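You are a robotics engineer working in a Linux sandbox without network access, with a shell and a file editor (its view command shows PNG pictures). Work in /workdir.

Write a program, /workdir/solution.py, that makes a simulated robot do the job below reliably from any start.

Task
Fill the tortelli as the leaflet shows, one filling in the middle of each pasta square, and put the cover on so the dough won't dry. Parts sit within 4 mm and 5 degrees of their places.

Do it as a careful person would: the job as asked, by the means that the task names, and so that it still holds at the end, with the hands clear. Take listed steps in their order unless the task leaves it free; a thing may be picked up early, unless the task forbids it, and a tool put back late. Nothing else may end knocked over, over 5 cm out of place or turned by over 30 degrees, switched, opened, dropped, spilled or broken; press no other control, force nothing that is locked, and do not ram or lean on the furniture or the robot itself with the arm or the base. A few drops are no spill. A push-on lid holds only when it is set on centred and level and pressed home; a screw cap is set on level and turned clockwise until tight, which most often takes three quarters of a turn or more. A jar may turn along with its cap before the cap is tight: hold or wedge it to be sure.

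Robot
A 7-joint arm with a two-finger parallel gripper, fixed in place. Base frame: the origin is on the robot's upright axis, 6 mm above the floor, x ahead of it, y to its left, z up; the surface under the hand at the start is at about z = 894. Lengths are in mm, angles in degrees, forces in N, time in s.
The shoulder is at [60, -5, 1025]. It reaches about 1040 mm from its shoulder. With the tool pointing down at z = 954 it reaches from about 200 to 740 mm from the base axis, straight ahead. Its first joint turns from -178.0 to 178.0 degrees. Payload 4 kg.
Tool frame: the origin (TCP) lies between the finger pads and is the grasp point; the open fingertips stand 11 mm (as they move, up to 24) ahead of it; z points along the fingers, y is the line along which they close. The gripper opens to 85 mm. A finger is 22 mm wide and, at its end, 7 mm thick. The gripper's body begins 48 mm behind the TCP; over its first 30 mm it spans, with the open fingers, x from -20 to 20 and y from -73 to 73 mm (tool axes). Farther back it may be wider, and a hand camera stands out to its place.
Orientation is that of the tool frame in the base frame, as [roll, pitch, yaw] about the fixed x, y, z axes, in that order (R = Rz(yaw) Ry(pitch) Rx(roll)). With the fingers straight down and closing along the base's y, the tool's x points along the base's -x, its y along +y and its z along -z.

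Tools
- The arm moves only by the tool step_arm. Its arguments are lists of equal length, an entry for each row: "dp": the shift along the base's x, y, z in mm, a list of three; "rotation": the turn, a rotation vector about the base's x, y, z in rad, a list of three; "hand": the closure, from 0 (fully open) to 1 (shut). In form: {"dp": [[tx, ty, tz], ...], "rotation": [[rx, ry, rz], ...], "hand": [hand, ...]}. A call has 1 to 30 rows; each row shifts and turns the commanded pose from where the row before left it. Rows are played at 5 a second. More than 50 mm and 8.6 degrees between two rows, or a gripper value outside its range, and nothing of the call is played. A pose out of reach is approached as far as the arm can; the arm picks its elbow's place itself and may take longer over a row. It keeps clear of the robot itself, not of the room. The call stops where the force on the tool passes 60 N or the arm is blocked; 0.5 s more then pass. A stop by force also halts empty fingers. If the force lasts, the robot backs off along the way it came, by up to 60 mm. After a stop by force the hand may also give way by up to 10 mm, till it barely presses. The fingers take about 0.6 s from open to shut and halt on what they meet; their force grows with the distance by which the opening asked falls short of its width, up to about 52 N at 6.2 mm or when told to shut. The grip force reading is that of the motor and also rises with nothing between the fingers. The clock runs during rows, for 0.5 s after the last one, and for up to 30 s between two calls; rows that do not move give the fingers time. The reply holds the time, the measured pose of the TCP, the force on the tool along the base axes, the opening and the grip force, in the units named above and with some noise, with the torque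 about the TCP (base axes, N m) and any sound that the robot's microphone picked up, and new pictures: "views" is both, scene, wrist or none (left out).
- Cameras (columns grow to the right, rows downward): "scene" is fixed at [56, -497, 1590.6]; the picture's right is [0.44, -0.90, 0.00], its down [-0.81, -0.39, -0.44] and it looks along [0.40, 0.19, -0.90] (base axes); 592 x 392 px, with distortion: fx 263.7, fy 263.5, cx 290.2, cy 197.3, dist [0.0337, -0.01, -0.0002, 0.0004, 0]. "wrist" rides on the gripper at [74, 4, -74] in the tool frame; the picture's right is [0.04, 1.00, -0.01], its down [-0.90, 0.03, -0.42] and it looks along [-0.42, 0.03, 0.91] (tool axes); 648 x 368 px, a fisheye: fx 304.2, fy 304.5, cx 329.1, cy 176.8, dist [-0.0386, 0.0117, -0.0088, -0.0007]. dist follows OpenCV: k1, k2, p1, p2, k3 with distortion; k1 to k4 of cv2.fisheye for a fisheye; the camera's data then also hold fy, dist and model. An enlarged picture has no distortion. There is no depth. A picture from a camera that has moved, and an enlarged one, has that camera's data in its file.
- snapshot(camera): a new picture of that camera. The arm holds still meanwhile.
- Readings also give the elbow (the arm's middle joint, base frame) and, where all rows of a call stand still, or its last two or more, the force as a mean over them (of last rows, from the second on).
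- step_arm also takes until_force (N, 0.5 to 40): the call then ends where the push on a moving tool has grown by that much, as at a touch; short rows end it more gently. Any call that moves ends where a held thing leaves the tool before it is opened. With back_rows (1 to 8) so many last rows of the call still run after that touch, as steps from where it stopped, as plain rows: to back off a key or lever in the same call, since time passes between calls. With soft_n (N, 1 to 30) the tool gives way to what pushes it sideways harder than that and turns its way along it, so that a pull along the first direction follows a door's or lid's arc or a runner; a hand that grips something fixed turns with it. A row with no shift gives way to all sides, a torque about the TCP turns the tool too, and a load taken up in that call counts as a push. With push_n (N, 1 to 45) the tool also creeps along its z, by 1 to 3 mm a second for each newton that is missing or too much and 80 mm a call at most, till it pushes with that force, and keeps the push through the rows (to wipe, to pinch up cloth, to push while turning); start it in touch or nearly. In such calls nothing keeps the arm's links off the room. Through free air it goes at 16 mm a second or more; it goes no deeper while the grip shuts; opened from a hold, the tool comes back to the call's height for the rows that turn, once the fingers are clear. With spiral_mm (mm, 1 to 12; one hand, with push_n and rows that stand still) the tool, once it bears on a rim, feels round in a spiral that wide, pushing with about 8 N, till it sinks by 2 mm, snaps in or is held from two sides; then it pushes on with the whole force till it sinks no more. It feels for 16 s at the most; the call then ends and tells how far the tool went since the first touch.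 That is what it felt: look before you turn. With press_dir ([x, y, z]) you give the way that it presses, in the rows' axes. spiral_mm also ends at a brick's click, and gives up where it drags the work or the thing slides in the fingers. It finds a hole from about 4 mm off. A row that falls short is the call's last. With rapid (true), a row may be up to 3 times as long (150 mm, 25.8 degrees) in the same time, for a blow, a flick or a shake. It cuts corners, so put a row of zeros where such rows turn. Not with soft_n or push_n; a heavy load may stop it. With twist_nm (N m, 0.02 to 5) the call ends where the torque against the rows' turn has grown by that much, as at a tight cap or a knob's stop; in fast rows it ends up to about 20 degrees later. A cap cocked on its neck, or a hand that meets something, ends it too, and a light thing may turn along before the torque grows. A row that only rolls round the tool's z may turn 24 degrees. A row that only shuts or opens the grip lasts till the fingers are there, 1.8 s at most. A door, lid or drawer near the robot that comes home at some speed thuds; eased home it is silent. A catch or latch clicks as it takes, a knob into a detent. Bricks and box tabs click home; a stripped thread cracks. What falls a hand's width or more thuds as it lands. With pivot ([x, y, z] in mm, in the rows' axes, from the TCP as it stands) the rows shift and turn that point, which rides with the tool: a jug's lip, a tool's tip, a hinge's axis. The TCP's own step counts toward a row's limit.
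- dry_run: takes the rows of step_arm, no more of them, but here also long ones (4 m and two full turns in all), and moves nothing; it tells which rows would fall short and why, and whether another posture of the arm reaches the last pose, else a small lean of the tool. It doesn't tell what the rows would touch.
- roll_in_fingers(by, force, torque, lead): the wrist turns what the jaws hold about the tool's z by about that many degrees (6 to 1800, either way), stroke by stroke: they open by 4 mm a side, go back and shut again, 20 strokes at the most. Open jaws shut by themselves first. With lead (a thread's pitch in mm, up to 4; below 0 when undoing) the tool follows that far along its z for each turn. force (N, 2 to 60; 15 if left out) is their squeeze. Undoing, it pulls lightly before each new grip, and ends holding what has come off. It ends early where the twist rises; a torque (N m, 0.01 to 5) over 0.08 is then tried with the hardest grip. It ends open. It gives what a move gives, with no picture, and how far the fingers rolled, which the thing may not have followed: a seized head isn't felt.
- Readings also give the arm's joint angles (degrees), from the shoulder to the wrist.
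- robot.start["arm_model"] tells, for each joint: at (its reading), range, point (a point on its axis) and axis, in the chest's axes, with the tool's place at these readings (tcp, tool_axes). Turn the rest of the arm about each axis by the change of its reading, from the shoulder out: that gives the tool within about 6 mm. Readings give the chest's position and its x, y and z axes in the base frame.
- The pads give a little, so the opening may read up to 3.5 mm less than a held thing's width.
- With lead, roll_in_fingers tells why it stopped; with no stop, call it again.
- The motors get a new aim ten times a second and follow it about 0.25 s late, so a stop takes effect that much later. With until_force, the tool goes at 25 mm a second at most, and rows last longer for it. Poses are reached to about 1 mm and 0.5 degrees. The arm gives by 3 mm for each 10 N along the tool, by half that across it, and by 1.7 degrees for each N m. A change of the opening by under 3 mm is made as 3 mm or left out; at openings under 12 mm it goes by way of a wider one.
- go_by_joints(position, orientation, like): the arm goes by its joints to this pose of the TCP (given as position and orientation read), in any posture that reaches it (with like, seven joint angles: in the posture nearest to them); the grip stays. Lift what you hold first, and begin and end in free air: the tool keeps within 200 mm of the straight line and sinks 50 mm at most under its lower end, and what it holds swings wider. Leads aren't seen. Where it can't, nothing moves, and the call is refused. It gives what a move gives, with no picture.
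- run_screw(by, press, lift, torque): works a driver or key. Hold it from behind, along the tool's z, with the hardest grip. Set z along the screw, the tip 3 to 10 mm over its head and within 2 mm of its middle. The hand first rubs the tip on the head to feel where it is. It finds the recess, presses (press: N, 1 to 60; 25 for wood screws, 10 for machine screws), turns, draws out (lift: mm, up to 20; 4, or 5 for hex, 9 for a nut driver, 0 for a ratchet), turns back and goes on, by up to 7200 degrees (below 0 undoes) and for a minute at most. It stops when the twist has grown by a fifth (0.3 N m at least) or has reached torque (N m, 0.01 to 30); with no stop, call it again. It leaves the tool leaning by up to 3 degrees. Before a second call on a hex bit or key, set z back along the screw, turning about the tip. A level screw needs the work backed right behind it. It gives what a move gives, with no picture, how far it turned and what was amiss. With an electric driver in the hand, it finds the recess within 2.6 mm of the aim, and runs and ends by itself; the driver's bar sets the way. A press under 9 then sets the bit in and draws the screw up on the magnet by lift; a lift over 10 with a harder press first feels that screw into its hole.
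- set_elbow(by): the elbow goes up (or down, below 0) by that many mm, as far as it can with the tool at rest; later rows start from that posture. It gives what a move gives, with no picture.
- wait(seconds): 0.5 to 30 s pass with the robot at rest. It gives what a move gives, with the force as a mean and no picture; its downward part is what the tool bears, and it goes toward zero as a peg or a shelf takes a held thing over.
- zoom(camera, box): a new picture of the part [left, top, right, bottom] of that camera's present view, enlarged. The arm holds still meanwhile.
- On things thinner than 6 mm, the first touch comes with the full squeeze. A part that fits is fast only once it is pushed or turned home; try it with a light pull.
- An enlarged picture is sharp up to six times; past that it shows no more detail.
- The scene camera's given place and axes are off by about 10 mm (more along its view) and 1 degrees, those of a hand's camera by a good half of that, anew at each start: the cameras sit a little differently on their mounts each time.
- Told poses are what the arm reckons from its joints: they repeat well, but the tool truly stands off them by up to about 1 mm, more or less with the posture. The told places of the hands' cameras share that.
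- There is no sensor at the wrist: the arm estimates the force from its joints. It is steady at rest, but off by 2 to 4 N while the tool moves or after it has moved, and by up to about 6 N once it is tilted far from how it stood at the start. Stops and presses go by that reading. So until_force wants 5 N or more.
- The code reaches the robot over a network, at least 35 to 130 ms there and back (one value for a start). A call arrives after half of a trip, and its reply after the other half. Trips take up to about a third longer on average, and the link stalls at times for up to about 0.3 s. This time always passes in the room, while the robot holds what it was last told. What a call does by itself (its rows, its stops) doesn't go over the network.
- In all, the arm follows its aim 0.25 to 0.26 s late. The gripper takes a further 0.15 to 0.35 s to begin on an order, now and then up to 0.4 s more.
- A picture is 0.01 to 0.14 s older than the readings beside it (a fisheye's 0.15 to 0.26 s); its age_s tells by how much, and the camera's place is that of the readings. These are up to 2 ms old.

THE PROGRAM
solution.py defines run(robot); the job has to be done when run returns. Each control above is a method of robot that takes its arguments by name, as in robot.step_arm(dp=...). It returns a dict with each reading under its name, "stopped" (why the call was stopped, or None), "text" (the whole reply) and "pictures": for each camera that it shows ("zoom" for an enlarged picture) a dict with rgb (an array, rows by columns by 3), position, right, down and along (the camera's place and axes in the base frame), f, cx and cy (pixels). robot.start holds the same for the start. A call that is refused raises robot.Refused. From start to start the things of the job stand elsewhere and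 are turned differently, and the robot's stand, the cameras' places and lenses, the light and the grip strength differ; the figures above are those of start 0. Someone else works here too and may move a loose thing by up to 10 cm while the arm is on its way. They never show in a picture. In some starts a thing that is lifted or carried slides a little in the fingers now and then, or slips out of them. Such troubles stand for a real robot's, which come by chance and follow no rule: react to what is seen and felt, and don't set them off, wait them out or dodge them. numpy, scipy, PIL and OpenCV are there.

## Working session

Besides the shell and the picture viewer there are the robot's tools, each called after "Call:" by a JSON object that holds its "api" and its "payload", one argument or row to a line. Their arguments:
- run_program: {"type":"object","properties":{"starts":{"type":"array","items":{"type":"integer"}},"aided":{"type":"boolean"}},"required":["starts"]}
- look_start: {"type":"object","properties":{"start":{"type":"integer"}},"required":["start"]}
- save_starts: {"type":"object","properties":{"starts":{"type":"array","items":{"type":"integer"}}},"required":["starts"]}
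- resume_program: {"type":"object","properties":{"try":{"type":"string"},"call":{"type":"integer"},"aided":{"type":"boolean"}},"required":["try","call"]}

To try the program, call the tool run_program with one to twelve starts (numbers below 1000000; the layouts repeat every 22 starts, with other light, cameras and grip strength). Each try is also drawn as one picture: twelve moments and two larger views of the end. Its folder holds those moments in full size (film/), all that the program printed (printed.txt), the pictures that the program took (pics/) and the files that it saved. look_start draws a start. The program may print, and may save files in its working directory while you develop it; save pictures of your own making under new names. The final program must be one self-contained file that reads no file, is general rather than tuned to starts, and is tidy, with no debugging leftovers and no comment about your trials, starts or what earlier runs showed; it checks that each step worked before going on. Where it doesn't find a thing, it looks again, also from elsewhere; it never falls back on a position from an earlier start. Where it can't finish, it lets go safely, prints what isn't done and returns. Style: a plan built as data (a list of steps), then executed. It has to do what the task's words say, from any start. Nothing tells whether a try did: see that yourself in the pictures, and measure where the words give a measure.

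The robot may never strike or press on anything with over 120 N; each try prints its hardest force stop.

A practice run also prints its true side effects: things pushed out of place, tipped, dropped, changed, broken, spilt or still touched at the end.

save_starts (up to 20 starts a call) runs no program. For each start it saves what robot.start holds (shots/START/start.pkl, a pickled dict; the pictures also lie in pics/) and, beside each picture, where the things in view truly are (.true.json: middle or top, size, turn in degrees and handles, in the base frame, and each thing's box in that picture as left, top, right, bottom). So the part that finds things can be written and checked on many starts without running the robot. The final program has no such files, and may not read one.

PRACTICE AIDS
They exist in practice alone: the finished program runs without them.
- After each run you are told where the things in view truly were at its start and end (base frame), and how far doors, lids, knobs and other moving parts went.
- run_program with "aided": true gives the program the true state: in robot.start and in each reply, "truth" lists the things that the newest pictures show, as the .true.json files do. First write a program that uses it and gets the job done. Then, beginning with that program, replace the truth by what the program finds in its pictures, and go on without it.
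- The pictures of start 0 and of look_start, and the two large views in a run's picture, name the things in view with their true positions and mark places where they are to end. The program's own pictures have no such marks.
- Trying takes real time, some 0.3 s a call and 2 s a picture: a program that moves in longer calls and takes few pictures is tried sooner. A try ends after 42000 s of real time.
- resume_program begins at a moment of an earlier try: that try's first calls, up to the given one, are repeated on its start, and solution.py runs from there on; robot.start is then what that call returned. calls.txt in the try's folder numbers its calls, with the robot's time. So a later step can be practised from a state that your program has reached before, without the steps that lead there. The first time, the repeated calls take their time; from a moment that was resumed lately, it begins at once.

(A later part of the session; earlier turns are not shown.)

Call:
{"api": "run_program", "payload": {
  "starts": [26,35,37,38,39,40,41,42,43,44,46,51],
  "aided": true
}}

```text
start 26: the program ran to its end; ended at 50 s after 39 calls; force stops 0; side effects: none; picture: runs/010_start26/film.png
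truly, at the start (base frame, mm): lined tortelli board middle [507.0, -418.0, 912.0], turned -22.0 degrees; frozen chickpea filling middle [630.0, -45.0, 920.0], turned 143.0 degrees; frozen chickpea filling middle [565.0, -153.0, 920.0], turned -72.0 degrees; frozen chickpea filling middle [729.0, -126.0, 920.0], turned 48.0 degrees; frozen chickpea filling middle [679.0, -50.0, 920.0], turned 85.0 degrees; frozen chickpea filling middle [627.0, -115.0, 920.0], turned 66.0 degrees; frozen spinach filling middle [529.0, -122.0, 920.0], turned -147.0 degrees; frozen spinach filling middle [563.0, -89.0, 920.0], turned 68.0 degrees; frozen spinach filling middle [677.0, -128.0, 920.0], turned -129.0 degrees; frozen spinach filling middle [743.0, -78.0, 920.0], turned -143.0 degrees; frozen spinach filling middle [508.0, -82.0, 920.0], turned 7.0 degrees; clear pasta cover middle [553.0, -686.0, 939.0], turned 2.0 degrees; black top knob middle [553.0, 15.0, 917.0], turned -149.0 degrees; filling tray middle [631.0, -101.0, 910.0], turned -87.0 degrees; thumb nut middle [579.0, 158.0, 912.0], turned -145.0 degrees; wooden cross handle middle [638.0, 93.0, 913.0], turned -135.0 degrees
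truly, at the end (base frame, mm): lined tortelli board middle [507.0, -418.0, 912.0], turned -22.0 degrees; frozen chickpea filling middle [630.0, -45.0, 920.0], turned 143.0 degrees; frozen chickpea filling middle [565.0, -153.0, 920.0], turned -72.0 degrees; frozen chickpea filling middle [729.0, -126.0, 920.0], turned 48.0 degrees; frozen chickpea filling middle [679.0, -50.0, 920.0], turned 85.0 degrees; frozen chickpea filling middle [627.0, -115.0, 920.0], turned 66.0 degrees; frozen spinach filling middle [529.0, -122.0, 920.0], turned -147.0 degrees; frozen spinach filling middle [677.0, -128.0, 920.0], turned -129.0 degrees; frozen spinach filling middle [743.0, -78.0, 920.0], turned -143.0 degrees; frozen spinach filling middle [508.0, -82.0, 920.0], turned 7.0 degrees; clear pasta cover middle [553.0, -686.0, 939.0], turned 2.0 degrees; tortelli leaflet middle [882.0, -457.0, 1042.0], turned -96.0 degrees

start 35: the program ran to its end; ended at 54 s after 39 calls; force stops 0; side effects: none; picture: runs/010_start35/film.png
truly, at the start (base frame, mm): lined tortelli board middle [368.0, -332.0, 914.0], turned 139.0 degrees; frozen spinach filling middle [679.0, -6.0, 923.0], turned -18.0 degrees; frozen spinach filling middle [724.0, -83.0, 923.0], turned 133.0 degrees; frozen spinach filling middle [614.0, -46.0, 923.0], turned 75.0 degrees; frozen spinach filling middle [676.0, -139.0, 923.0], turned 169.0 degrees; frozen spinach filling middle [681.0, -48.0, 923.0], turned 161.0 degrees; frozen chickpea filling middle [628.0, -85.0, 923.0], turned 29.0 degrees; frozen chickpea filling middle [693.0, -196.0, 923.0], turned 24.0 degrees; frozen chickpea filling middle [585.0, 7.0, 923.0], turned -108.0 degrees; frozen chickpea filling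 middle [646.0, 54.0, 923.0], turned -69.0 degrees; frozen chickpea filling middle [754.0, -151.0, 923.0], turned 119.0 degrees; clear pasta cover middle [289.0, -658.0, 940.0], turned -38.0 degrees; filling tray middle [663.0, -70.0, 914.0], turned -144.0 degrees; black top knob middle [718.0, 110.0, 921.0], turned -147.0 degrees
truly, at the end (base frame, mm): lined tortelli board middle [368.0, -332.0, 914.0], turned 139.0 degrees; frozen spinach filling middle [679.0, -6.0, 923.0], turned -18.0 degrees; frozen spinach filling middle [724.0, -83.0, 923.0], turned 133.0 degrees; frozen spinach filling middle [614.0, -46.0, 923.0], turned 75.0 degrees; frozen spinach filling middle [676.0, -139.0, 923.0], turned 169.0 degrees; frozen spinach filling middle [681.0, -48.0, 923.0], turned 161.0 degrees; frozen chickpea filling middle [628.0, -85.0, 923.0], turned 29.0 degrees; frozen chickpea filling middle [693.0, -196.0, 923.0], turned 24.0 degrees; frozen chickpea filling middle [585.0, 7.0, 923.0], turned -108.0 degrees; frozen chickpea filling middle [646.0, 54.0, 923.0], turned -69.0 degrees; frozen chickpea filling middle [754.0, -151.0, 923.0], turned 119.0 degrees; clear pasta cover middle [289.0, -658.0, 940.0], turned -38.0 degrees; tortelli leaflet middle [663.0, -513.0, 1046.0], turned -132.0 degrees

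start 37: the program ran to its end; ended at 50 s after 38 calls; force stops 0; side effects: none; picture: runs/010_start37/film.png
truly, at the start (base frame, mm): lined tortelli board middle [619.0, -404.0, 898.0], turned -80.0 degrees; frozen chickpea filling middle [623.0, -83.0, 907.0], turned -147.0 degrees; frozen chickpea filling middle [675.0, -75.0, 907.0], turned -102.0 degrees; frozen chickpea filling middle [552.0, -15.0, 907.0], turned -170.0 degrees; frozen chickpea filling middle [618.0, -21.0, 907.0], turned 135.0 degrees; frozen chickpea filling middle [723.0, -19.0, 907.0], turned -91.0 degrees; frozen spinach filling middle [514.0, -76.0, 907.0], turned -115.0 degrees; frozen spinach filling middle [567.0, -73.0, 907.0], turned -99.0 degrees; frozen spinach filling middle [476.0, -19.0, 907.0], turned -32.0 degrees; frozen spinach filling middle [668.0, 4.0, 907.0], turned 173.0 degrees; frozen spinach filling middle [735.0, -69.0, 907.0], turned -13.0 degrees; clear pasta cover middle [662.0, -741.0, 925.0], turned -15.0 degrees; filling tray middle [608.0, -49.0, 897.0], turned -83.0 degrees; black top knob middle [468.0, 66.0, 904.0], turned -87.0 degrees
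truly, at the end (base frame, mm): lined tortelli board middle [619.0, -404.0, 898.0], turned -80.0 degrees; frozen chickpea filling middle [623.0, -83.0, 907.0], turned -147.0 degrees; frozen chickpea filling middle [675.0, -75.0, 907.0], turned -102.0 degrees; frozen chickpea filling middle [552.0, -15.0, 907.0], turned -170.0 degrees; frozen chickpea filling middle [618.0, -21.0, 907.0], turned 135.0 degrees; frozen chickpea filling middle [723.0, -19.0, 907.0], turned -91.0 degrees; frozen spinach filling middle [514.0, -76.0, 907.0], turned -115.0 degrees; frozen spinach filling middle [567.0, -73.0, 907.0], turned -99.0 degrees; frozen spinach filling middle [476.0, -19.0, 907.0], turned -32.0 degrees; frozen spinach filling middle [668.0, 4.0, 907.0], turned 173.0 degrees; frozen spinach filling middle [735.0, -69.0, 907.0], turned -13.0 degrees; clear pasta cover middle [662.0, -741.0, 925.0], turned -15.0 degrees; tortelli leaflet middle [862.0, -391.0, 1028.0], turned -89.0 degrees

start 38: the program ran to its end; ended at 52 s after 39 calls; force stops 0; side effects: none; picture: runs/010_start38/film.png
truly, at the start (base frame, mm): lined tortelli board middle [544.0, -394.0, 901.0], turned -79.0 degrees; frozen chickpea filling middle [562.0, -133.0, 909.0], turned -138.0 degrees; frozen chickpea filling middle [643.0, -68.0, 909.0], turned 57.0 degrees; frozen chickpea filling middle [602.0, -83.0, 909.0], turned 149.0 degrees; frozen chickpea filling middle [499.0, -139.0, 909.0], turned 29.0 degrees; frozen chickpea filling middle [531.0, -47.0, 909.0], turned 106.0 degrees; frozen spinach filling middle [665.0, 34.0, 909.0], turned -77.0 degrees; frozen spinach filling middle [574.0, -16.0, 909.0], turned 37.0 degrees; frozen spinach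 filling middle [480.0, -68.0, 909.0], turned 7.0 degrees; frozen spinach filling middle [694.0, -67.0, 909.0], turned -115.0 degrees; frozen spinach filling middle [638.0, -16.0, 909.0], turned 177.0 degrees; clear pasta cover middle [662.0, -732.0, 927.0], turned 2.0 degrees; black top knob middle [465.0, 49.0, 907.0], turned -39.0 degrees
truly, at the end (base frame, mm): lined tortelli board middle [544.0, -394.0, 901.0], turned -79.0 degrees; frozen chickpea filling middle [562.0, -133.0, 909.0], turned -138.0 degrees; frozen chickpea filling middle [643.0, -68.0, 909.0], turned 57.0 degrees; frozen chickpea filling middle [602.0, -83.0, 909.0], turned 149.0 degrees; frozen chickpea filling middle [499.0, -139.0, 909.0], turned 29.0 degrees; frozen chickpea filling middle [531.0, -47.0, 909.0], turned 106.0 degrees; frozen spinach filling middle [665.0, 34.0, 909.0], turned -77.0 degrees; frozen spinach filling middle [574.0, -16.0, 909.0], turned 37.0 degrees; frozen spinach filling middle [480.0, -68.0, 909.0], turned 7.0 degrees; frozen spinach filling middle [694.0, -67.0, 909.0], turned -115.0 degrees; frozen spinach filling middle [638.0, -16.0, 909.0], turned 177.0 degrees; clear pasta cover middle [662.0, -732.0, 927.0], turned 2.0 degrees; tortelli leaflet middle [836.0, -387.0, 1034.0], turned -87.0 degrees

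start 39: the program ran to its end; ended at 52 s after 39 calls; force stops 0; side effects: none; picture: runs/010_start39/film.png
truly, at the start (base frame, mm): lined tortelli board middle [686.0, 106.0, 907.0], turned -125.0 degrees; frozen spinach filling middle [406.0, 461.0, 915.0], turned 105.0 degrees; frozen spinach filling middle [447.0, 282.0, 915.0], turned -65.0 degrees; frozen spinach filling middle [463.0, 325.0, 915.0], turned 116.0 degrees; frozen spinach filling middle [348.0, 302.0, 915.0], turned -8.0 degrees; frozen spinach filling middle [398.0, 386.0, 915.0], turned -169.0 degrees; frozen chickpea filling middle [347.0, 260.0, 915.0], turned 99.0 degrees; frozen chickpea filling middle [454.0, 385.0, 915.0], turned 76.0 degrees; frozen chickpea filling middle [394.0, 231.0, 915.0], turned 104.0 degrees; frozen chickpea filling middle [486.0, 428.0, 915.0], turned -168.0 degrees; frozen chickpea filling middle [402.0, 345.0, 915.0], turned -159.0 degrees; clear pasta cover middle [878.0, -57.0, 932.0], turned 72.0 degrees; filling tray middle [419.0, 335.0, 907.0], turned -19.0 degrees; black top knob middle [260.0, 392.0, 913.0], turned 8.0 degrees
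truly, at the end (base frame, mm): lined tortelli board middle [686.0, 106.0, 907.0], turned -125.0 degrees; frozen spinach filling middle [406.0, 461.0, 915.0], turned 105.0 degrees; frozen spinach filling middle [447.0, 282.0, 915.0], turned -65.0 degrees; frozen spinach filling middle [463.0, 325.0, 915.0], turned 116.0 degrees; frozen spinach filling middle [348.0, 302.0, 915.0], turned -8.0 degrees; frozen spinach filling middle [398.0, 386.0, 915.0], turned -169.0 degrees; frozen chickpea filling middle [347.0, 260.0, 915.0], turned 99.0 degrees; frozen chickpea filling middle [454.0, 385.0, 915.0], turned 76.0 degrees; frozen chickpea filling middle [394.0, 231.0, 915.0], turned 104.0 degrees; frozen chickpea filling middle [486.0, 428.0, 915.0], turned -168.0 degrees; frozen chickpea filling middle [402.0, 345.0, 915.0], turned -159.0 degrees; clear pasta cover middle [878.0, -57.0, 932.0], turned 72.0 degrees; tortelli leaflet middle [855.0, 375.0, 1023.0], turned -35.0 degrees

start 40: the program ran to its end; ended at 47 s after 38 calls; force stops 0; side effects: none; picture: runs/010_start40/film.png
truly, at the start (base frame, mm): lined tortelli board middle [670.0, -315.0, 899.0], turned -103.0 degrees; frozen spinach filling middle [485.0, -22.0, 907.0], turned -45.0 degrees; frozen spinach filling middle [652.0, -30.0, 907.0], turned 3.0 degrees; frozen spinach filling middle [603.0, -24.0, 907.0], turned 10.0 degrees; frozen spinach filling middle [602.0, 54.0, 907.0], turned -152.0 degrees; frozen spinach filling middle [544.0, 3.0, 907.0], turned -12.0 degrees; frozen chickpea filling middle [696.0, -45.0, 907.0], turned 159.0 degrees; frozen chickpea filling middle [555.0, 59.0, 907.0], turned 173.0 degrees; frozen chickpea filling middle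 [495.0, 66.0, 907.0], turned -105.0 degrees; frozen chickpea filling middle [661.0, 51.0, 907.0], turned -28.0 degrees; frozen chickpea filling middle [697.0, 1.0, 907.0], turned 119.0 degrees; clear pasta cover middle [738.0, -677.0, 925.0], turned -11.0 degrees
truly, at the end (base frame, mm): lined tortelli board middle [670.0, -315.0, 899.0], turned -103.0 degrees; frozen spinach filling middle [485.0, -22.0, 907.0], turned -45.0 degrees; frozen spinach filling middle [652.0, -30.0, 907.0], turned 3.0 degrees; frozen spinach filling middle [603.0, -24.0, 907.0], turned 10.0 degrees; frozen spinach filling middle [602.0, 54.0, 907.0], turned -152.0 degrees; frozen spinach filling middle [544.0, 3.0, 907.0], turned -12.0 degrees; frozen chickpea filling middle [696.0, -45.0, 907.0], turned 159.0 degrees; frozen chickpea filling middle [555.0, 59.0, 907.0], turned 173.0 degrees; frozen chickpea filling middle [495.0, 66.0, 907.0], turned -105.0 degrees; frozen chickpea filling middle [661.0, 51.0, 907.0], turned -28.0 degrees; frozen chickpea filling middle [697.0, 1.0, 907.0], turned 119.0 degrees; clear pasta cover middle [738.0, -677.0, 925.0], turned -11.0 degrees; tortelli leaflet middle [902.0, -318.0, 1016.0], turned -92.0 degrees

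start 41: the program ran to its end; ended at 52 s after 39 calls; force stops 0; side effects: none; picture: runs/010_start41/film.png
truly, at the start (base frame, mm): lined tortelli board middle [518.0, -358.0, 913.0], turned 143.0 degrees; frozen spinach filling middle [647.0, 45.0, 922.0], turned 82.0 degrees; frozen spinach filling middle [598.0, 1.0, 922.0], turned 66.0 degrees; frozen spinach filling middle [689.0, 65.0, 922.0], turned -111.0 degrees; frozen spinach filling middle [580.0, 70.0, 922.0], turned 165.0 degrees; frozen spinach filling middle [739.0, 12.0, 922.0], turned 179.0 degrees; frozen chickpea filling middle [534.0, 66.0, 922.0], turned 147.0 degrees; frozen chickpea filling middle [643.0, 4.0, 922.0], turned -168.0 degrees; frozen chickpea filling middle [525.0, -17.0, 922.0], turned 84.0 degrees; frozen chickpea filling middle [694.0, 15.0, 922.0], turned 121.0 degrees; frozen chickpea filling middle [749.0, 69.0, 922.0], turned -65.0 degrees; clear pasta cover middle [578.0, -670.0, 939.0], turned 11.0 degrees; black top knob middle [526.0, 140.0, 921.0], turned -54.0 degrees; thumb nut middle [517.0, 245.0, 915.0], turned -44.0 degrees; thumb nut middle [468.0, 312.0, 915.0], turned -60.0 degrees; filling tray middle [643.0, 21.0, 913.0], turned -88.0 degrees
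truly, at the end (base frame, mm): lined tortelli board middle [518.0, -358.0, 913.0], turned 143.0 degrees; frozen spinach filling middle [689.0, 65.0, 922.0], turned -111.0 degrees; frozen spinach filling middle [739.0, 12.0, 922.0], turned 179.0 degrees; frozen chickpea filling middle [525.0, -17.0, 922.0], turned 84.0 degrees; frozen chickpea filling middle [694.0, 15.0, 922.0], turned 121.0 degrees; clear pasta cover middle [578.0, -670.0, 939.0], turned 11.0 degrees; tortelli leaflet middle [829.0, -316.0, 1036.0], turned -91.0 degrees

start 42: the program ran to its end; ended at 49 s after 39 calls; force stops 0; side effects: none; picture: runs/010_start42/film.png
truly, at the start (base frame, mm): lined tortelli board middle [647.0, -236.0, 902.0], turned -79.0 degrees; frozen spinach filling middle [613.0, 157.0, 911.0], turned -47.0 degrees; frozen spinach filling middle [590.0, 81.0, 911.0], turned -92.0 degrees; frozen spinach filling middle [480.0, 157.0, 911.0], turned -61.0 degrees; frozen spinach filling middle [632.0, 89.0, 911.0], turned 66.0 degrees; frozen spinach filling middle [672.0, 112.0, 911.0], turned -92.0 degrees; frozen chickpea filling middle [535.0, 78.0, 911.0], turned 148.0 degrees; frozen chickpea filling middle [515.0, 134.0, 911.0], turned 180.0 degrees; frozen chickpea filling middle [567.0, 157.0, 911.0], turned 69.0 degrees; frozen chickpea filling middle [483.0, 67.0, 911.0], turned -18.0 degrees; frozen chickpea filling middle [664.0, 169.0, 911.0], turned 50.0 degrees; clear pasta cover middle [793.0, -544.0, 929.0], turned -3.0 degrees; thumb nut middle [505.0, 305.0, 904.0], turned -99.0 degrees; thumb nut middle [492.0, 377.0, 904.0], turned -100.0 degrees; black top knob middle [552.0, 270.0, 909.0], turned -113.0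 degrees; filling tray middle [578.0, 120.0, 901.0], turned -86.0 degrees
truly, at the end (base frame, mm): lined tortelli board middle [647.0, -236.0, 902.0], turned -79.0 degrees; frozen spinach filling middle [590.0, 81.0, 911.0], turned -92.0 degrees; frozen chickpea filling middle [535.0, 78.0, 911.0], turned 148.0 degrees; frozen chickpea filling middle [483.0, 67.0, 911.0], turned -18.0 degrees; clear pasta cover middle [793.0, -544.0, 929.0], turned -3.0 degrees; tortelli leaflet middle [896.0, -178.0, 1033.0], turned -83.0 degrees

start 43: the program ran to its end; ended at 49 s after 38 calls; force stops 0; side effects: none; picture: runs/010_start43/film.png
truly, at the start (base frame, mm): lined tortelli board middle [573.0, -423.0, 916.0], turned -90.0 degrees; frozen chickpea filling middle [574.0, -63.0, 925.0], turned 83.0 degrees; frozen chickpea filling middle [606.0, -170.0, 925.0], turned -35.0 degrees; frozen chickpea filling middle [674.0, -111.0, 925.0], turned 4.0 degrees; frozen chickpea filling middle [619.0, -77.0, 925.0], turned 55.0 degrees; frozen chickpea filling middle [672.0, -165.0, 925.0], turned 37.0 degrees; frozen spinach filling middle [511.0, -115.0, 925.0], turned -122.0 degrees; frozen spinach filling middle [472.0, -78.0, 925.0], turned -30.0 degrees; frozen spinach filling middle [519.0, -43.0, 925.0], turned -169.0 degrees; frozen spinach filling middle [569.0, -123.0, 925.0], turned 73.0 degrees; frozen spinach filling middle [453.0, -128.0, 925.0], turned 71.0 degrees; clear pasta cover middle [580.0, -788.0, 943.0], turned 15.0 degrees; filling tray middle [566.0, -108.0, 915.0], turned -99.0 degrees; black top knob middle [446.0, 51.0, 923.0], turned -62.0 degrees
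truly, at the end (base frame, mm): lined tortelli board middle [573.0, -423.0, 916.0], turned -90.0 degrees; frozen chickpea filling middle [574.0, -63.0, 925.0], turned 83.0 degrees; frozen chickpea filling middle [606.0, -170.0, 925.0], turned -35.0 degrees; frozen chickpea filling middle [674.0, -111.0, 925.0], turned 4.0 degrees; frozen chickpea filling middle [619.0, -77.0, 925.0], turned 55.0 degrees; frozen chickpea filling middle [672.0, -165.0, 925.0], turned 37.0 degrees; frozen spinach filling middle [511.0, -115.0, 925.0], turned -122.0 degrees; frozen spinach filling middle [472.0, -78.0, 925.0], turned -30.0 degrees; frozen spinach filling middle [519.0, -43.0, 925.0], turned -169.0 degrees; frozen spinach filling middle [569.0, -123.0, 925.0], turned 73.0 degrees; frozen spinach filling middle [453.0, -128.0, 925.0], turned 71.0 degrees; clear pasta cover middle [580.0, -788.0, 943.0], turned 15.0 degrees; tortelli leaflet middle [804.0, -440.0, 1039.0], turned -93.0 degrees

start 44: the program ran to its end; ended at 54 s after 37 calls; force stops 0; side effects: none; picture: runs/010_start44/film.png
truly, at the start (base frame, mm): lined tortelli board middle [478.0, -361.0, 901.0], turned -125.0 degrees; frozen chickpea filling middle [750.0, -200.0, 910.0], turned 166.0 degrees; frozen chickpea filling middle [757.0, -91.0, 910.0], turned -119.0 degrees; frozen chickpea filling middle [631.0, -90.0, 910.0], turned -33.0 degrees; frozen chickpea filling middle [583.0, -43.0, 910.0], turned -136.0 degrees; frozen chickpea filling middle [791.0, -126.0, 910.0], turned -14.0 degrees; frozen spinach filling middle [645.0, -27.0, 910.0], turned 171.0 degrees; frozen spinach filling middle [668.0, -116.0, 910.0], turned 93.0 degrees; frozen spinach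 filling middle [698.0, -61.0, 910.0], turned -46.0 degrees; frozen spinach filling middle [610.0, 10.0, 910.0], turned 173.0 degrees; frozen spinach filling middle [694.0, -166.0, 910.0], turned -48.0 degrees; clear pasta cover middle [257.0, -647.0, 928.0], turned -31.0 degrees
truly, at the end (base frame, mm): lined tortelli board middle [478.0, -361.0, 901.0], turned -125.0 degrees; frozen chickpea filling middle [750.0, -200.0, 910.0], turned 166.0 degrees; clear pasta cover middle [257.0, -647.0, 928.0], turned -31.0 degrees
EXC GiveUp("the leaflet can't be read")

start 46: the program ran to its end; ended at 49 s after 39 calls; force stops 0; side effects: none; picture: runs/010_start46/film.png
truly, at the start (base frame, mm): lined tortelli board middle [555.0, -464.0, 913.0], turned -102.0 degrees; frozen spinach filling middle [455.0, -214.0, 921.0], turned -20.0 degrees; frozen spinach filling middle [512.0, -193.0, 921.0], turned -95.0 degrees; frozen spinach filling middle [566.0, -72.0, 921.0], turned -158.0 degrees; frozen spinach filling middle [608.0, -119.0, 921.0], turned -55.0 degrees; frozen spinach filling middle [654.0, -100.0, 921.0], turned 170.0 degrees; frozen chickpea filling middle [436.0, -144.0, 921.0], turned -117.0 degrees; frozen chickpea filling middle [495.0, -134.0, 921.0], turned -66.0 degrees; frozen chickpea filling middle [536.0, -99.0, 921.0], turned -165.0 degrees; frozen chickpea filling middle [536.0, -151.0, 921.0], turned 33.0 degrees; frozen chickpea filling middle [602.0, -52.0, 921.0], turned -16.0 degrees; clear pasta cover middle [621.0, -803.0, 937.0], turned 174.0 degrees
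truly, at the end (base frame, mm): lined tortelli board middle [555.0, -464.0, 913.0], turned -102.0 degrees; frozen spinach filling middle [455.0, -214.0, 921.0], turned -20.0 degrees; frozen spinach filling middle [512.0, -193.0, 921.0], turned -95.0 degrees; frozen spinach filling middle [566.0, -72.0, 921.0], turned -158.0 degrees; frozen spinach filling middle [608.0, -119.0, 921.0], turned -55.0 degrees; frozen spinach filling middle [654.0, -100.0, 921.0], turned 170.0 degrees; frozen chickpea filling middle [436.0, -144.0, 921.0], turned -117.0 degrees; frozen chickpea filling middle [495.0, -134.0, 921.0], turned -66.0 degrees; frozen chickpea filling middle [536.0, -99.0, 921.0], turned -165.0 degrees; frozen chickpea filling middle [536.0, -151.0, 921.0], turned 33.0 degrees; frozen chickpea filling middle [602.0, -52.0, 921.0], turned -16.0 degrees; clear pasta cover middle [621.0, -803.0, 937.0], turned 174.0 degrees; tortelli leaflet middle [832.0, -433.0, 1042.0], turned -88.0 degrees

start 51: the program ran to its end; ended at 52 s after 39 calls; force stops 0; side effects: none; picture: runs/010_start51/film.png
truly, at the start (base frame, mm): lined tortelli board middle [475.0, -385.0, 904.0], turned 152.0 degrees; frozen chickpea filling middle [450.0, -21.0, 912.0], turned -133.0 degrees; frozen chickpea filling middle [548.0, -135.0, 912.0], turned -109.0 degrees; frozen chickpea filling middle [653.0, -171.0, 912.0], turned 37.0 degrees; frozen chickpea filling middle [617.0, -99.0, 912.0], turned 131.0 degrees; frozen chickpea filling middle [437.0, -90.0, 912.0], turned 7.0 degrees; frozen spinach filling middle [570.0, -69.0, 912.0], turned -123.0 degrees; frozen spinach filling middle [485.0, -123.0, 912.0], turned -46.0 degrees; frozen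 spinach filling middle [526.0, -50.0, 912.0], turned -81.0 degrees; frozen spinach filling middle [606.0, -151.0, 912.0], turned 176.0 degrees; frozen spinach filling middle [667.0, -103.0, 912.0], turned 79.0 degrees; clear pasta cover middle [719.0, -753.0, 931.0], turned -7.0 degrees; black top knob middle [513.0, 78.0, 910.0], turned -112.0 degrees; thumb nut middle [496.0, 199.0, 905.0], turned -128.0 degrees; thumb nut middle [566.0, 127.0, 905.0], turned -127.0 degrees; wooden cross handle middle [633.0, 146.0, 905.0], turned -114.0 degrees
truly, at the end (base frame, mm): lined tortelli board middle [475.0, -385.0, 904.0], turned 152.0 degrees; frozen chickpea filling middle [653.0, -171.0, 912.0], turned 37.0 degrees; frozen spinach filling middle [606.0, -151.0, 912.0], turned 176.0 degrees; clear pasta cover middle [719.0, -753.0, 931.0], turned -7.0 degrees; tortelli leaflet middle [817.0, -435.0, 1034.0], turned -91.0 degrees
```

```bash
cd /workdir && ls -la . src dev runs && cat build.sh && cat solution.py && cat src/a_geometry.py src/b_camera.py
```

```text
.:
total 56
drwxr-xr-x  9 agent agent 4096 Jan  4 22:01 .
drwxr-xr-x 22 root  root  4096 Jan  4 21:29 ..
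-rwxr-xr-x  1 agent agent   59 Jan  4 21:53 build.sh
drwxr-xr-x  3 agent agent 4096 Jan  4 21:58 dev
-rw-r--r--  1 agent agent  786 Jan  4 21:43 mont.py
drwxr-xr-x  2 agent agent 4096 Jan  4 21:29 pics
drwxr-xr-x 36 agent agent 4096 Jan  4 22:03 runs
drwxr-xr-x 42 agent agent 4096 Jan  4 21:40 shots
-rw-r--r--  1 agent agent 1222 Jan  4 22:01 solution.py
drwxr-xr-x  2 agent agent 4096 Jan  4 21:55 src
drwxr-xr-x  3 agent agent 4096 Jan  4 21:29 start0
-rw-r--r--  1 agent agent  856 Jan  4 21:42 tab.py
drwxr-xr-x  2 agent agent 4096 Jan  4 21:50 view

dev:
total 128
drwxr-xr-x 3 agent agent  4096 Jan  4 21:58 .
drwxr-xr-x 9 agent agent  4096 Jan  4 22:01 ..
drwxr-xr-x 2 agent agent  4096 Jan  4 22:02 __pycache__
-rw-r--r-- 1 agent agent  4695 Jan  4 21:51 base.py
-rw-r--r-- 1 agent agent  1509 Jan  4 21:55 hook.py
-rw-r--r-- 1 agent agent 57958 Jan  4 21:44 layouts.json
-rw-r--r-- 1 agent agent  1407 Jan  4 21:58 load.py
-rw-r--r-- 1 agent agent 37533 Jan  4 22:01 sol.py

runs:
total 144
drwxr-xr-x 36 agent agent 4096 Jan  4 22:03 .
drwxr-xr-x  9 agent agent 4096 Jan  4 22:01 ..
drwxr-xr-x  3 agent agent 4096 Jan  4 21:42 003_start1
drwxr-xr-x  4 agent agent 4096 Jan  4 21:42 004_start8
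drwxr-xr-x  4 agent agent 4096 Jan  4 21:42 004_start9
drwxr-xr-x  4 agent agent 4096 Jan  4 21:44 005_start0
drwxr-xr-x  4 agent agent 4096 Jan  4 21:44 005_start2
drwxr-xr-x  4 agent agent 4096 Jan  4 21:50 006_start0
drwxr-xr-x  4 agent agent 4096 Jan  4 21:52 007_start22
drwxr-xr-x  4 agent agent 4096 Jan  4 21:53 007_start23
drwxr-xr-x  4 agent agent 4096 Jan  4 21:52 007_start24
drwxr-xr-x  4 agent agent 4096 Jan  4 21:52 007_start25
drwxr-xr-x  4 agent agent 4096 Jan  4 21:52 007_start26
drwxr-xr-x  4 agent agent 4096 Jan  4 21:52 007_start27
drwxr-xr-x  4 agent agent 4096 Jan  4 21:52 007_start28
drwxr-xr-x  4 agent agent 4096 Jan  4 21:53 007_start29
drwxr-xr-x  4 agent agent 4096 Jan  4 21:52 007_start30
drwxr-xr-x  4 agent agent 4096 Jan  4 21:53 007_start31
drwxr-xr-x  4 agent agent 4096 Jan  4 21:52 007_start32
drwxr-xr-x  4 agent agent 4096 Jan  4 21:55 008_start26
drwxr-xr-x  4 agent agent 4096 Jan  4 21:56 008_start33
drwxr-xr-x  4 agent agent 4096 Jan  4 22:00 009_start26
drwxr-xr-x  4 agent agent 4096 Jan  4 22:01 009_start34
drwxr-xr-x  4 agent agent 4096 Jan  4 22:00 009_start36
drwxr-xr-x  4 agent agent 4096 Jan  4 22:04 010_start26
drwxr-xr-x  4 agent agent 4096 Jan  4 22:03 010_start35
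drwxr-xr-x  4 agent agent 4096 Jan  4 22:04 010_start37
drwxr-xr-x  4 agent agent 4096 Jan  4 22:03 010_start38
drwxr-xr-x  4 agent agent 4096 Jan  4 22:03 010_start39
drwxr-xr-x  4 agent agent 4096 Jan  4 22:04 010_start40
drwxr-xr-x  4 agent agent 4096 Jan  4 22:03 010_start41
drwxr-xr-x  4 agent agent 4096 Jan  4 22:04 010_start42
drwxr-xr-x  4 agent agent 4096 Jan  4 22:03 010_start43
drwxr-xr-x  4 agent agent 4096 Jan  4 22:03 010_start44
drwxr-xr-x  4 agent agent 4096 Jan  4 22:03 010_start46
drwxr-xr-x  4 agent agent 4096 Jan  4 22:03 010_start51

src:
total 60
drwxr-xr-x 2 agent agent 4096 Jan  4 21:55 .
drwxr-xr-x 9 agent agent 4096 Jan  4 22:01 ..
-rw-r--r-- 1 agent agent 3113 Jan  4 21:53 a_geometry.py
-rw-r--r-- 1 agent agent 4658 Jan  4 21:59 b_camera.py
-rw-r--r-- 1 agent agent 8226 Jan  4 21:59 c_board.py
-rw-r--r-- 1 agent agent 4888 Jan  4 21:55 d_leaflet.py
-rw-r--r-- 1 agent agent 9841 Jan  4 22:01 g_arm.py
-rw-r--r-- 1 agent agent 6807 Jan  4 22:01 h_bench.py
#!/bin/bash
cd /workdir && cat src/[a-z]_*.py > dev/sol.py
import sys; sys.path.insert(0,'/workdir/dev')
from sol import *
import hook,json
def run(robot): hook.record(robot,go)
def go(robot):
    b=Bench(robot); b.board=b.spot_board(); robot.tag='leaf'
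    steps=b.read_leaflet(); print('STEPS',steps,b.leaflet); robot.tag='cal'
    b.calibrate()
    robot.notes=dict(shift=b.eye.shift,turn=b.eye.turn,board=vars(b.board),leaflet=vars(b.leaflet),steps=steps)
    T=min(json.load(open('/workdir/dev/layouts.json')).values(),key=lambda l:np.linalg.norm(np.subtract(l[0]['centre'],robot.start['truth'][0]['centre'])))
    get=lambda n:[t for t in T if n in t['name']]
    c=get('cover')[0]; F=np.mean([t['centre'] for t in get('frozen')],0)
    robot.tag='tray'; b.view(F,290); b.eye.look(); b.eye.zoom(F,330)
    b.arm.set_opening(42); robot.tag='near'
    for n,l in(('chickpea',20),('spinach',0)):
        f=np.array(get(n)[0]['centre']); b.view(f,190,0,l); b.eye.look()
    b.arm.set_opening(85); b.view(b.board.centre,320); robot.tag='over'; list(b.overviews([b.arm.azimuth(b.board.centre)-15],50)); robot.tag='cover'
    K=at_height(c['centre'],c['foot_top_z'][1])
    b.view(K,330,0,50); b.eye.look(); b.eye.zoom(K,420)
    b.view(K,240,0,30); b.eye.look(); b.eye.zoom(K,380)
"""Fill the tortelli board as its leaflet shows and put the cover on.

Lengths are in mm and angles in degrees, in the robot's base frame. The hand is
always held with its jaws closing level and its camera on the outer side, so a
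pose is a place, a heading and a lean from the vertical.
"""
import itertools
from dataclasses import dataclass, replace

import cv2
import numpy as np
from scipy.ndimage import gaussian_filter1d
from scipy.optimize import least_squares
from scipy.spatial.transform import Rotation

UP = np.array([0.0, 0.0, 1.0])


class GiveUp(Exception):
    """A step can't be done."""


# ------------------------------------------------------------------ geometry

def unit(angle):
    """The level unit vector with this bearing."""
    return np.array([np.cos(np.radians(angle)), np.sin(np.radians(angle)), 0.0])


def bearing(vector):
    return float(np.degrees(np.arctan2(vector[1], vector[0])))


def wrap(angle, period=360.0):
    return (angle + period / 2) % period - period / 2


def flat_distance(a, b):
    return float(np.hypot(a[0] - b[0], a[1] - b[1]))


def at_height(point, z):
    return np.array([point[0], point[1], z], float)


def level_axes(yaw):
    return np.column_stack([unit(yaw), unit(yaw + 90), UP])


def normalised(vectors):
    return vectors / np.linalg.norm(vectors, axis=-1, keepdims=True)


def meet_level(origin, rays, z):
    """Where rays from origin meet the level plane at z."""
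    return origin + rays * ((z - origin[..., 2:]) / rays[..., 2:])


def plane_grid(centre, across, along, half_width, half_height, pitch):
    """Points of a regular grid on a plane, as rows by columns by 3."""
    u = np.arange(-half_width, half_width + pitch / 2, pitch)
    v = np.arange(-half_height, half_height + pitch / 2, pitch)
    return centre + u[None, :, None] * across + v[:, None, None] * along


@dataclass
class Pose:
    """A pose of the hand: its fingers lean from straight down towards heading."""
    at: np.ndarray
    heading: float
    lean: float

    @property
    def axes(self):
        ch, sh = np.cos(np.radians(self.heading)), np.sin(np.radians(self.heading))
        cl, sl = np.cos(np.radians(self.lean)), np.sin(np.radians(self.lean))
        return np.array([[cl * ch, sh, sl * ch], [cl * sh, -ch, sl * sh], [sl, 0.0, -cl]])

    def shifted(self, by):
        return replace(self, at=self.at + by)

    def to_base(self, points):
        return self.at + np.asarray(points, float) @ self.axes.T

    def to_tool(self, points):
        return (np.asarray(points, float) - self.at) @ self.axes

    @classmethod
    def putting(cls, tool_point, place, heading, lean):
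        """The pose that brings a point of the tool frame to a place."""
        pose = cls(np.asarray(place, float), heading, lean)
        return pose.shifted(-pose.axes @ tool_point)


FULL_GAP = 85.0
FINGER_HALF_WIDTH = 11.0


def fingertip_reach(gap):
    """How far the fingertips stand ahead of the TCP; they swing on 57 mm links."""
    def along(opening):
        return np.sqrt(57.0 ** 2 - (opening / 2 - 5) ** 2)
    return 11 + along(gap) - along(FULL_GAP)


# ------------------------------------------------------------------- cameras

GAMMA = 2.2


class Picture:
    """A picture together with the place, axes and lens of its camera."""

    def __init__(self, data):
        self.rgb = np.asarray(data["rgb"], np.float32)
        self.origin = np.array(data["position"], float)
        self.axes = np.column_stack([data["right"], data["down"], data["along"]])
        self.focal = np.array([data["f"], data.get("fy", data["f"])], float)
        self.middle = np.array([data["cx"], data["cy"]], float)
        self.model = data.get("model")
        self.dist = np.array(data.get("dist", np.zeros(5)), float)
        self.usable = np.ones(self.rgb.shape[:2], np.uint8)
        if self.model == "fisheye":
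            rows, columns = np.indices(self.usable.shape)
            radius = np.hypot(columns - self.middle[0], rows - self.middle[1])
            self.usable[radius > 0.92 * self.focal[0]] = 0

    def pixels(self, points):
        local = (np.asarray(points, float) - self.origin) @ self.axes
        x, y, z = local[..., 0], local[..., 1], np.maximum(local[..., 2], 1.0)
        k = self.dist
        if self.model == "fisheye":
            r = np.hypot(x, y) + 1e-9
            t = np.arctan2(r, z)
            gain = t * np.polyval([k[3], k[2], k[1], k[0], 1], t * t) / r
            u, v = x * gain, y * gain
        else:
            x, y = np.clip(x / z, -2, 2), np.clip(y / z, -2, 2)
            r2 = np.minimum(x * x + y * y, 2.5)
            gain = np.polyval([k[4], k[1], k[0], 1], r2)
            u = x * gain + 2 * k[2] * x * y + k[3] * (r2 + 2 * x * x)
            v = y * gain + 2 * k[3] * x * y + k[2] * (r2 + 2 * y * y)
        return np.stack([u, v], -1) * self.focal + self.middle

    def rays(self, pixels):
        """Unit directions in the base frame through an n by 2 array of pixels."""
        flat = ((np.asarray(pixels, float) - self.middle) / self.focal).reshape(-1, 1, 2)
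        lens = cv2.fisheye if self.model == "fisheye" else cv2
        flat = lens.undistortPoints(flat, np.eye(3), self.dist).reshape(-1, 2)
        return normalised(np.column_stack([flat, np.ones(len(flat))]) @ self.axes.T)

    def sample(self, points, image=None):
        """The image's values at a rows by columns array of points, and which are in sight."""
        where = self.pixels(points).astype(np.float32)
        values = cv2.remap(self.rgb if image is None else image, where, None,
                           cv2.INTER_LINEAR, borderMode=cv2.BORDER_REPLICATE)
        return values, cv2.remap(self.usable, where, None, cv2.INTER_NEAREST) > 0

    def mm_per_pixel(self, point):
        return np.linalg.norm(point - self.origin) / self.focal[0]

    def hide(self, corners):
        """Leave out what a convex body with these corners hides."""
        outline = cv2.convexHull(np.round(self.pixels(corners)).astype(np.int32))
        cv2.fillConvexPoly(self.usable, outline, 0)


def tints(rgb):
    """Log brightness, redness against green, and yellowness against blue."""
    r, g, b = np.moveaxis(np.log(rgb + 8.0), -1, 0)
    return np.stack([(r + g) / 2, r - g, (r + g) / 2 - b], -1).astype(np.float32)


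def balanced_tints(picture, blur=0.8):
    """The picture's tints, taken relative to its mostly grey surroundings."""
    values = tints(cv2.GaussianBlur(picture.rgb, (0, 0), blur))
    seen = values[::4, ::4][picture.usable[::4, ::4] > 0]
    seen = seen[(seen[:, 0] > np.log(50)) & (seen[:, 0] < np.log(245))]
    if len(seen) < 50:
        return values
    grey = seen[seen[:, 2] < np.percentile(seen[:, 2], 10) + 0.25]
    return values - np.median(grey, axis=0)


def blobs(mask, least_area):
    """The connected parts of a mask, each as an array of (column, row)."""
    count, labels, stats, _ = cv2.connectedComponentsWithStats(mask.astype(np.uint8))
    return [np.argwhere(labels == n)[:, ::-1] for n in range(1, count)
            if stats[n, cv2.CC_STAT_AREA] >= least_area]


def smooth_mask(mask, operation, size):
    kernel = cv2.getStructuringElement(cv2.MORPH_ELLIPSE, (size, size))
    return cv2.morphologyEx(mask.astype(np.uint8), operation, kernel) > 0


def peaks(response, offsets):
    """For each row of response: the offset of its peak, between samples, and its height."""
    rows = np.arange(len(response))
    index = response[:, 1:-1].argmax(1) + 1
    before, top, after = (response[rows, index + n] for n in (-1, 0, 1))
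    shift = 0.5 * (before - after) / np.minimum(before - 2 * top + after, -1e-9)
    is_peak = (top >= before) & (top >= after)
    return offsets[index] + np.clip(shift, -1, 1) * (offsets[1] - offsets[0]), top * is_peak
```

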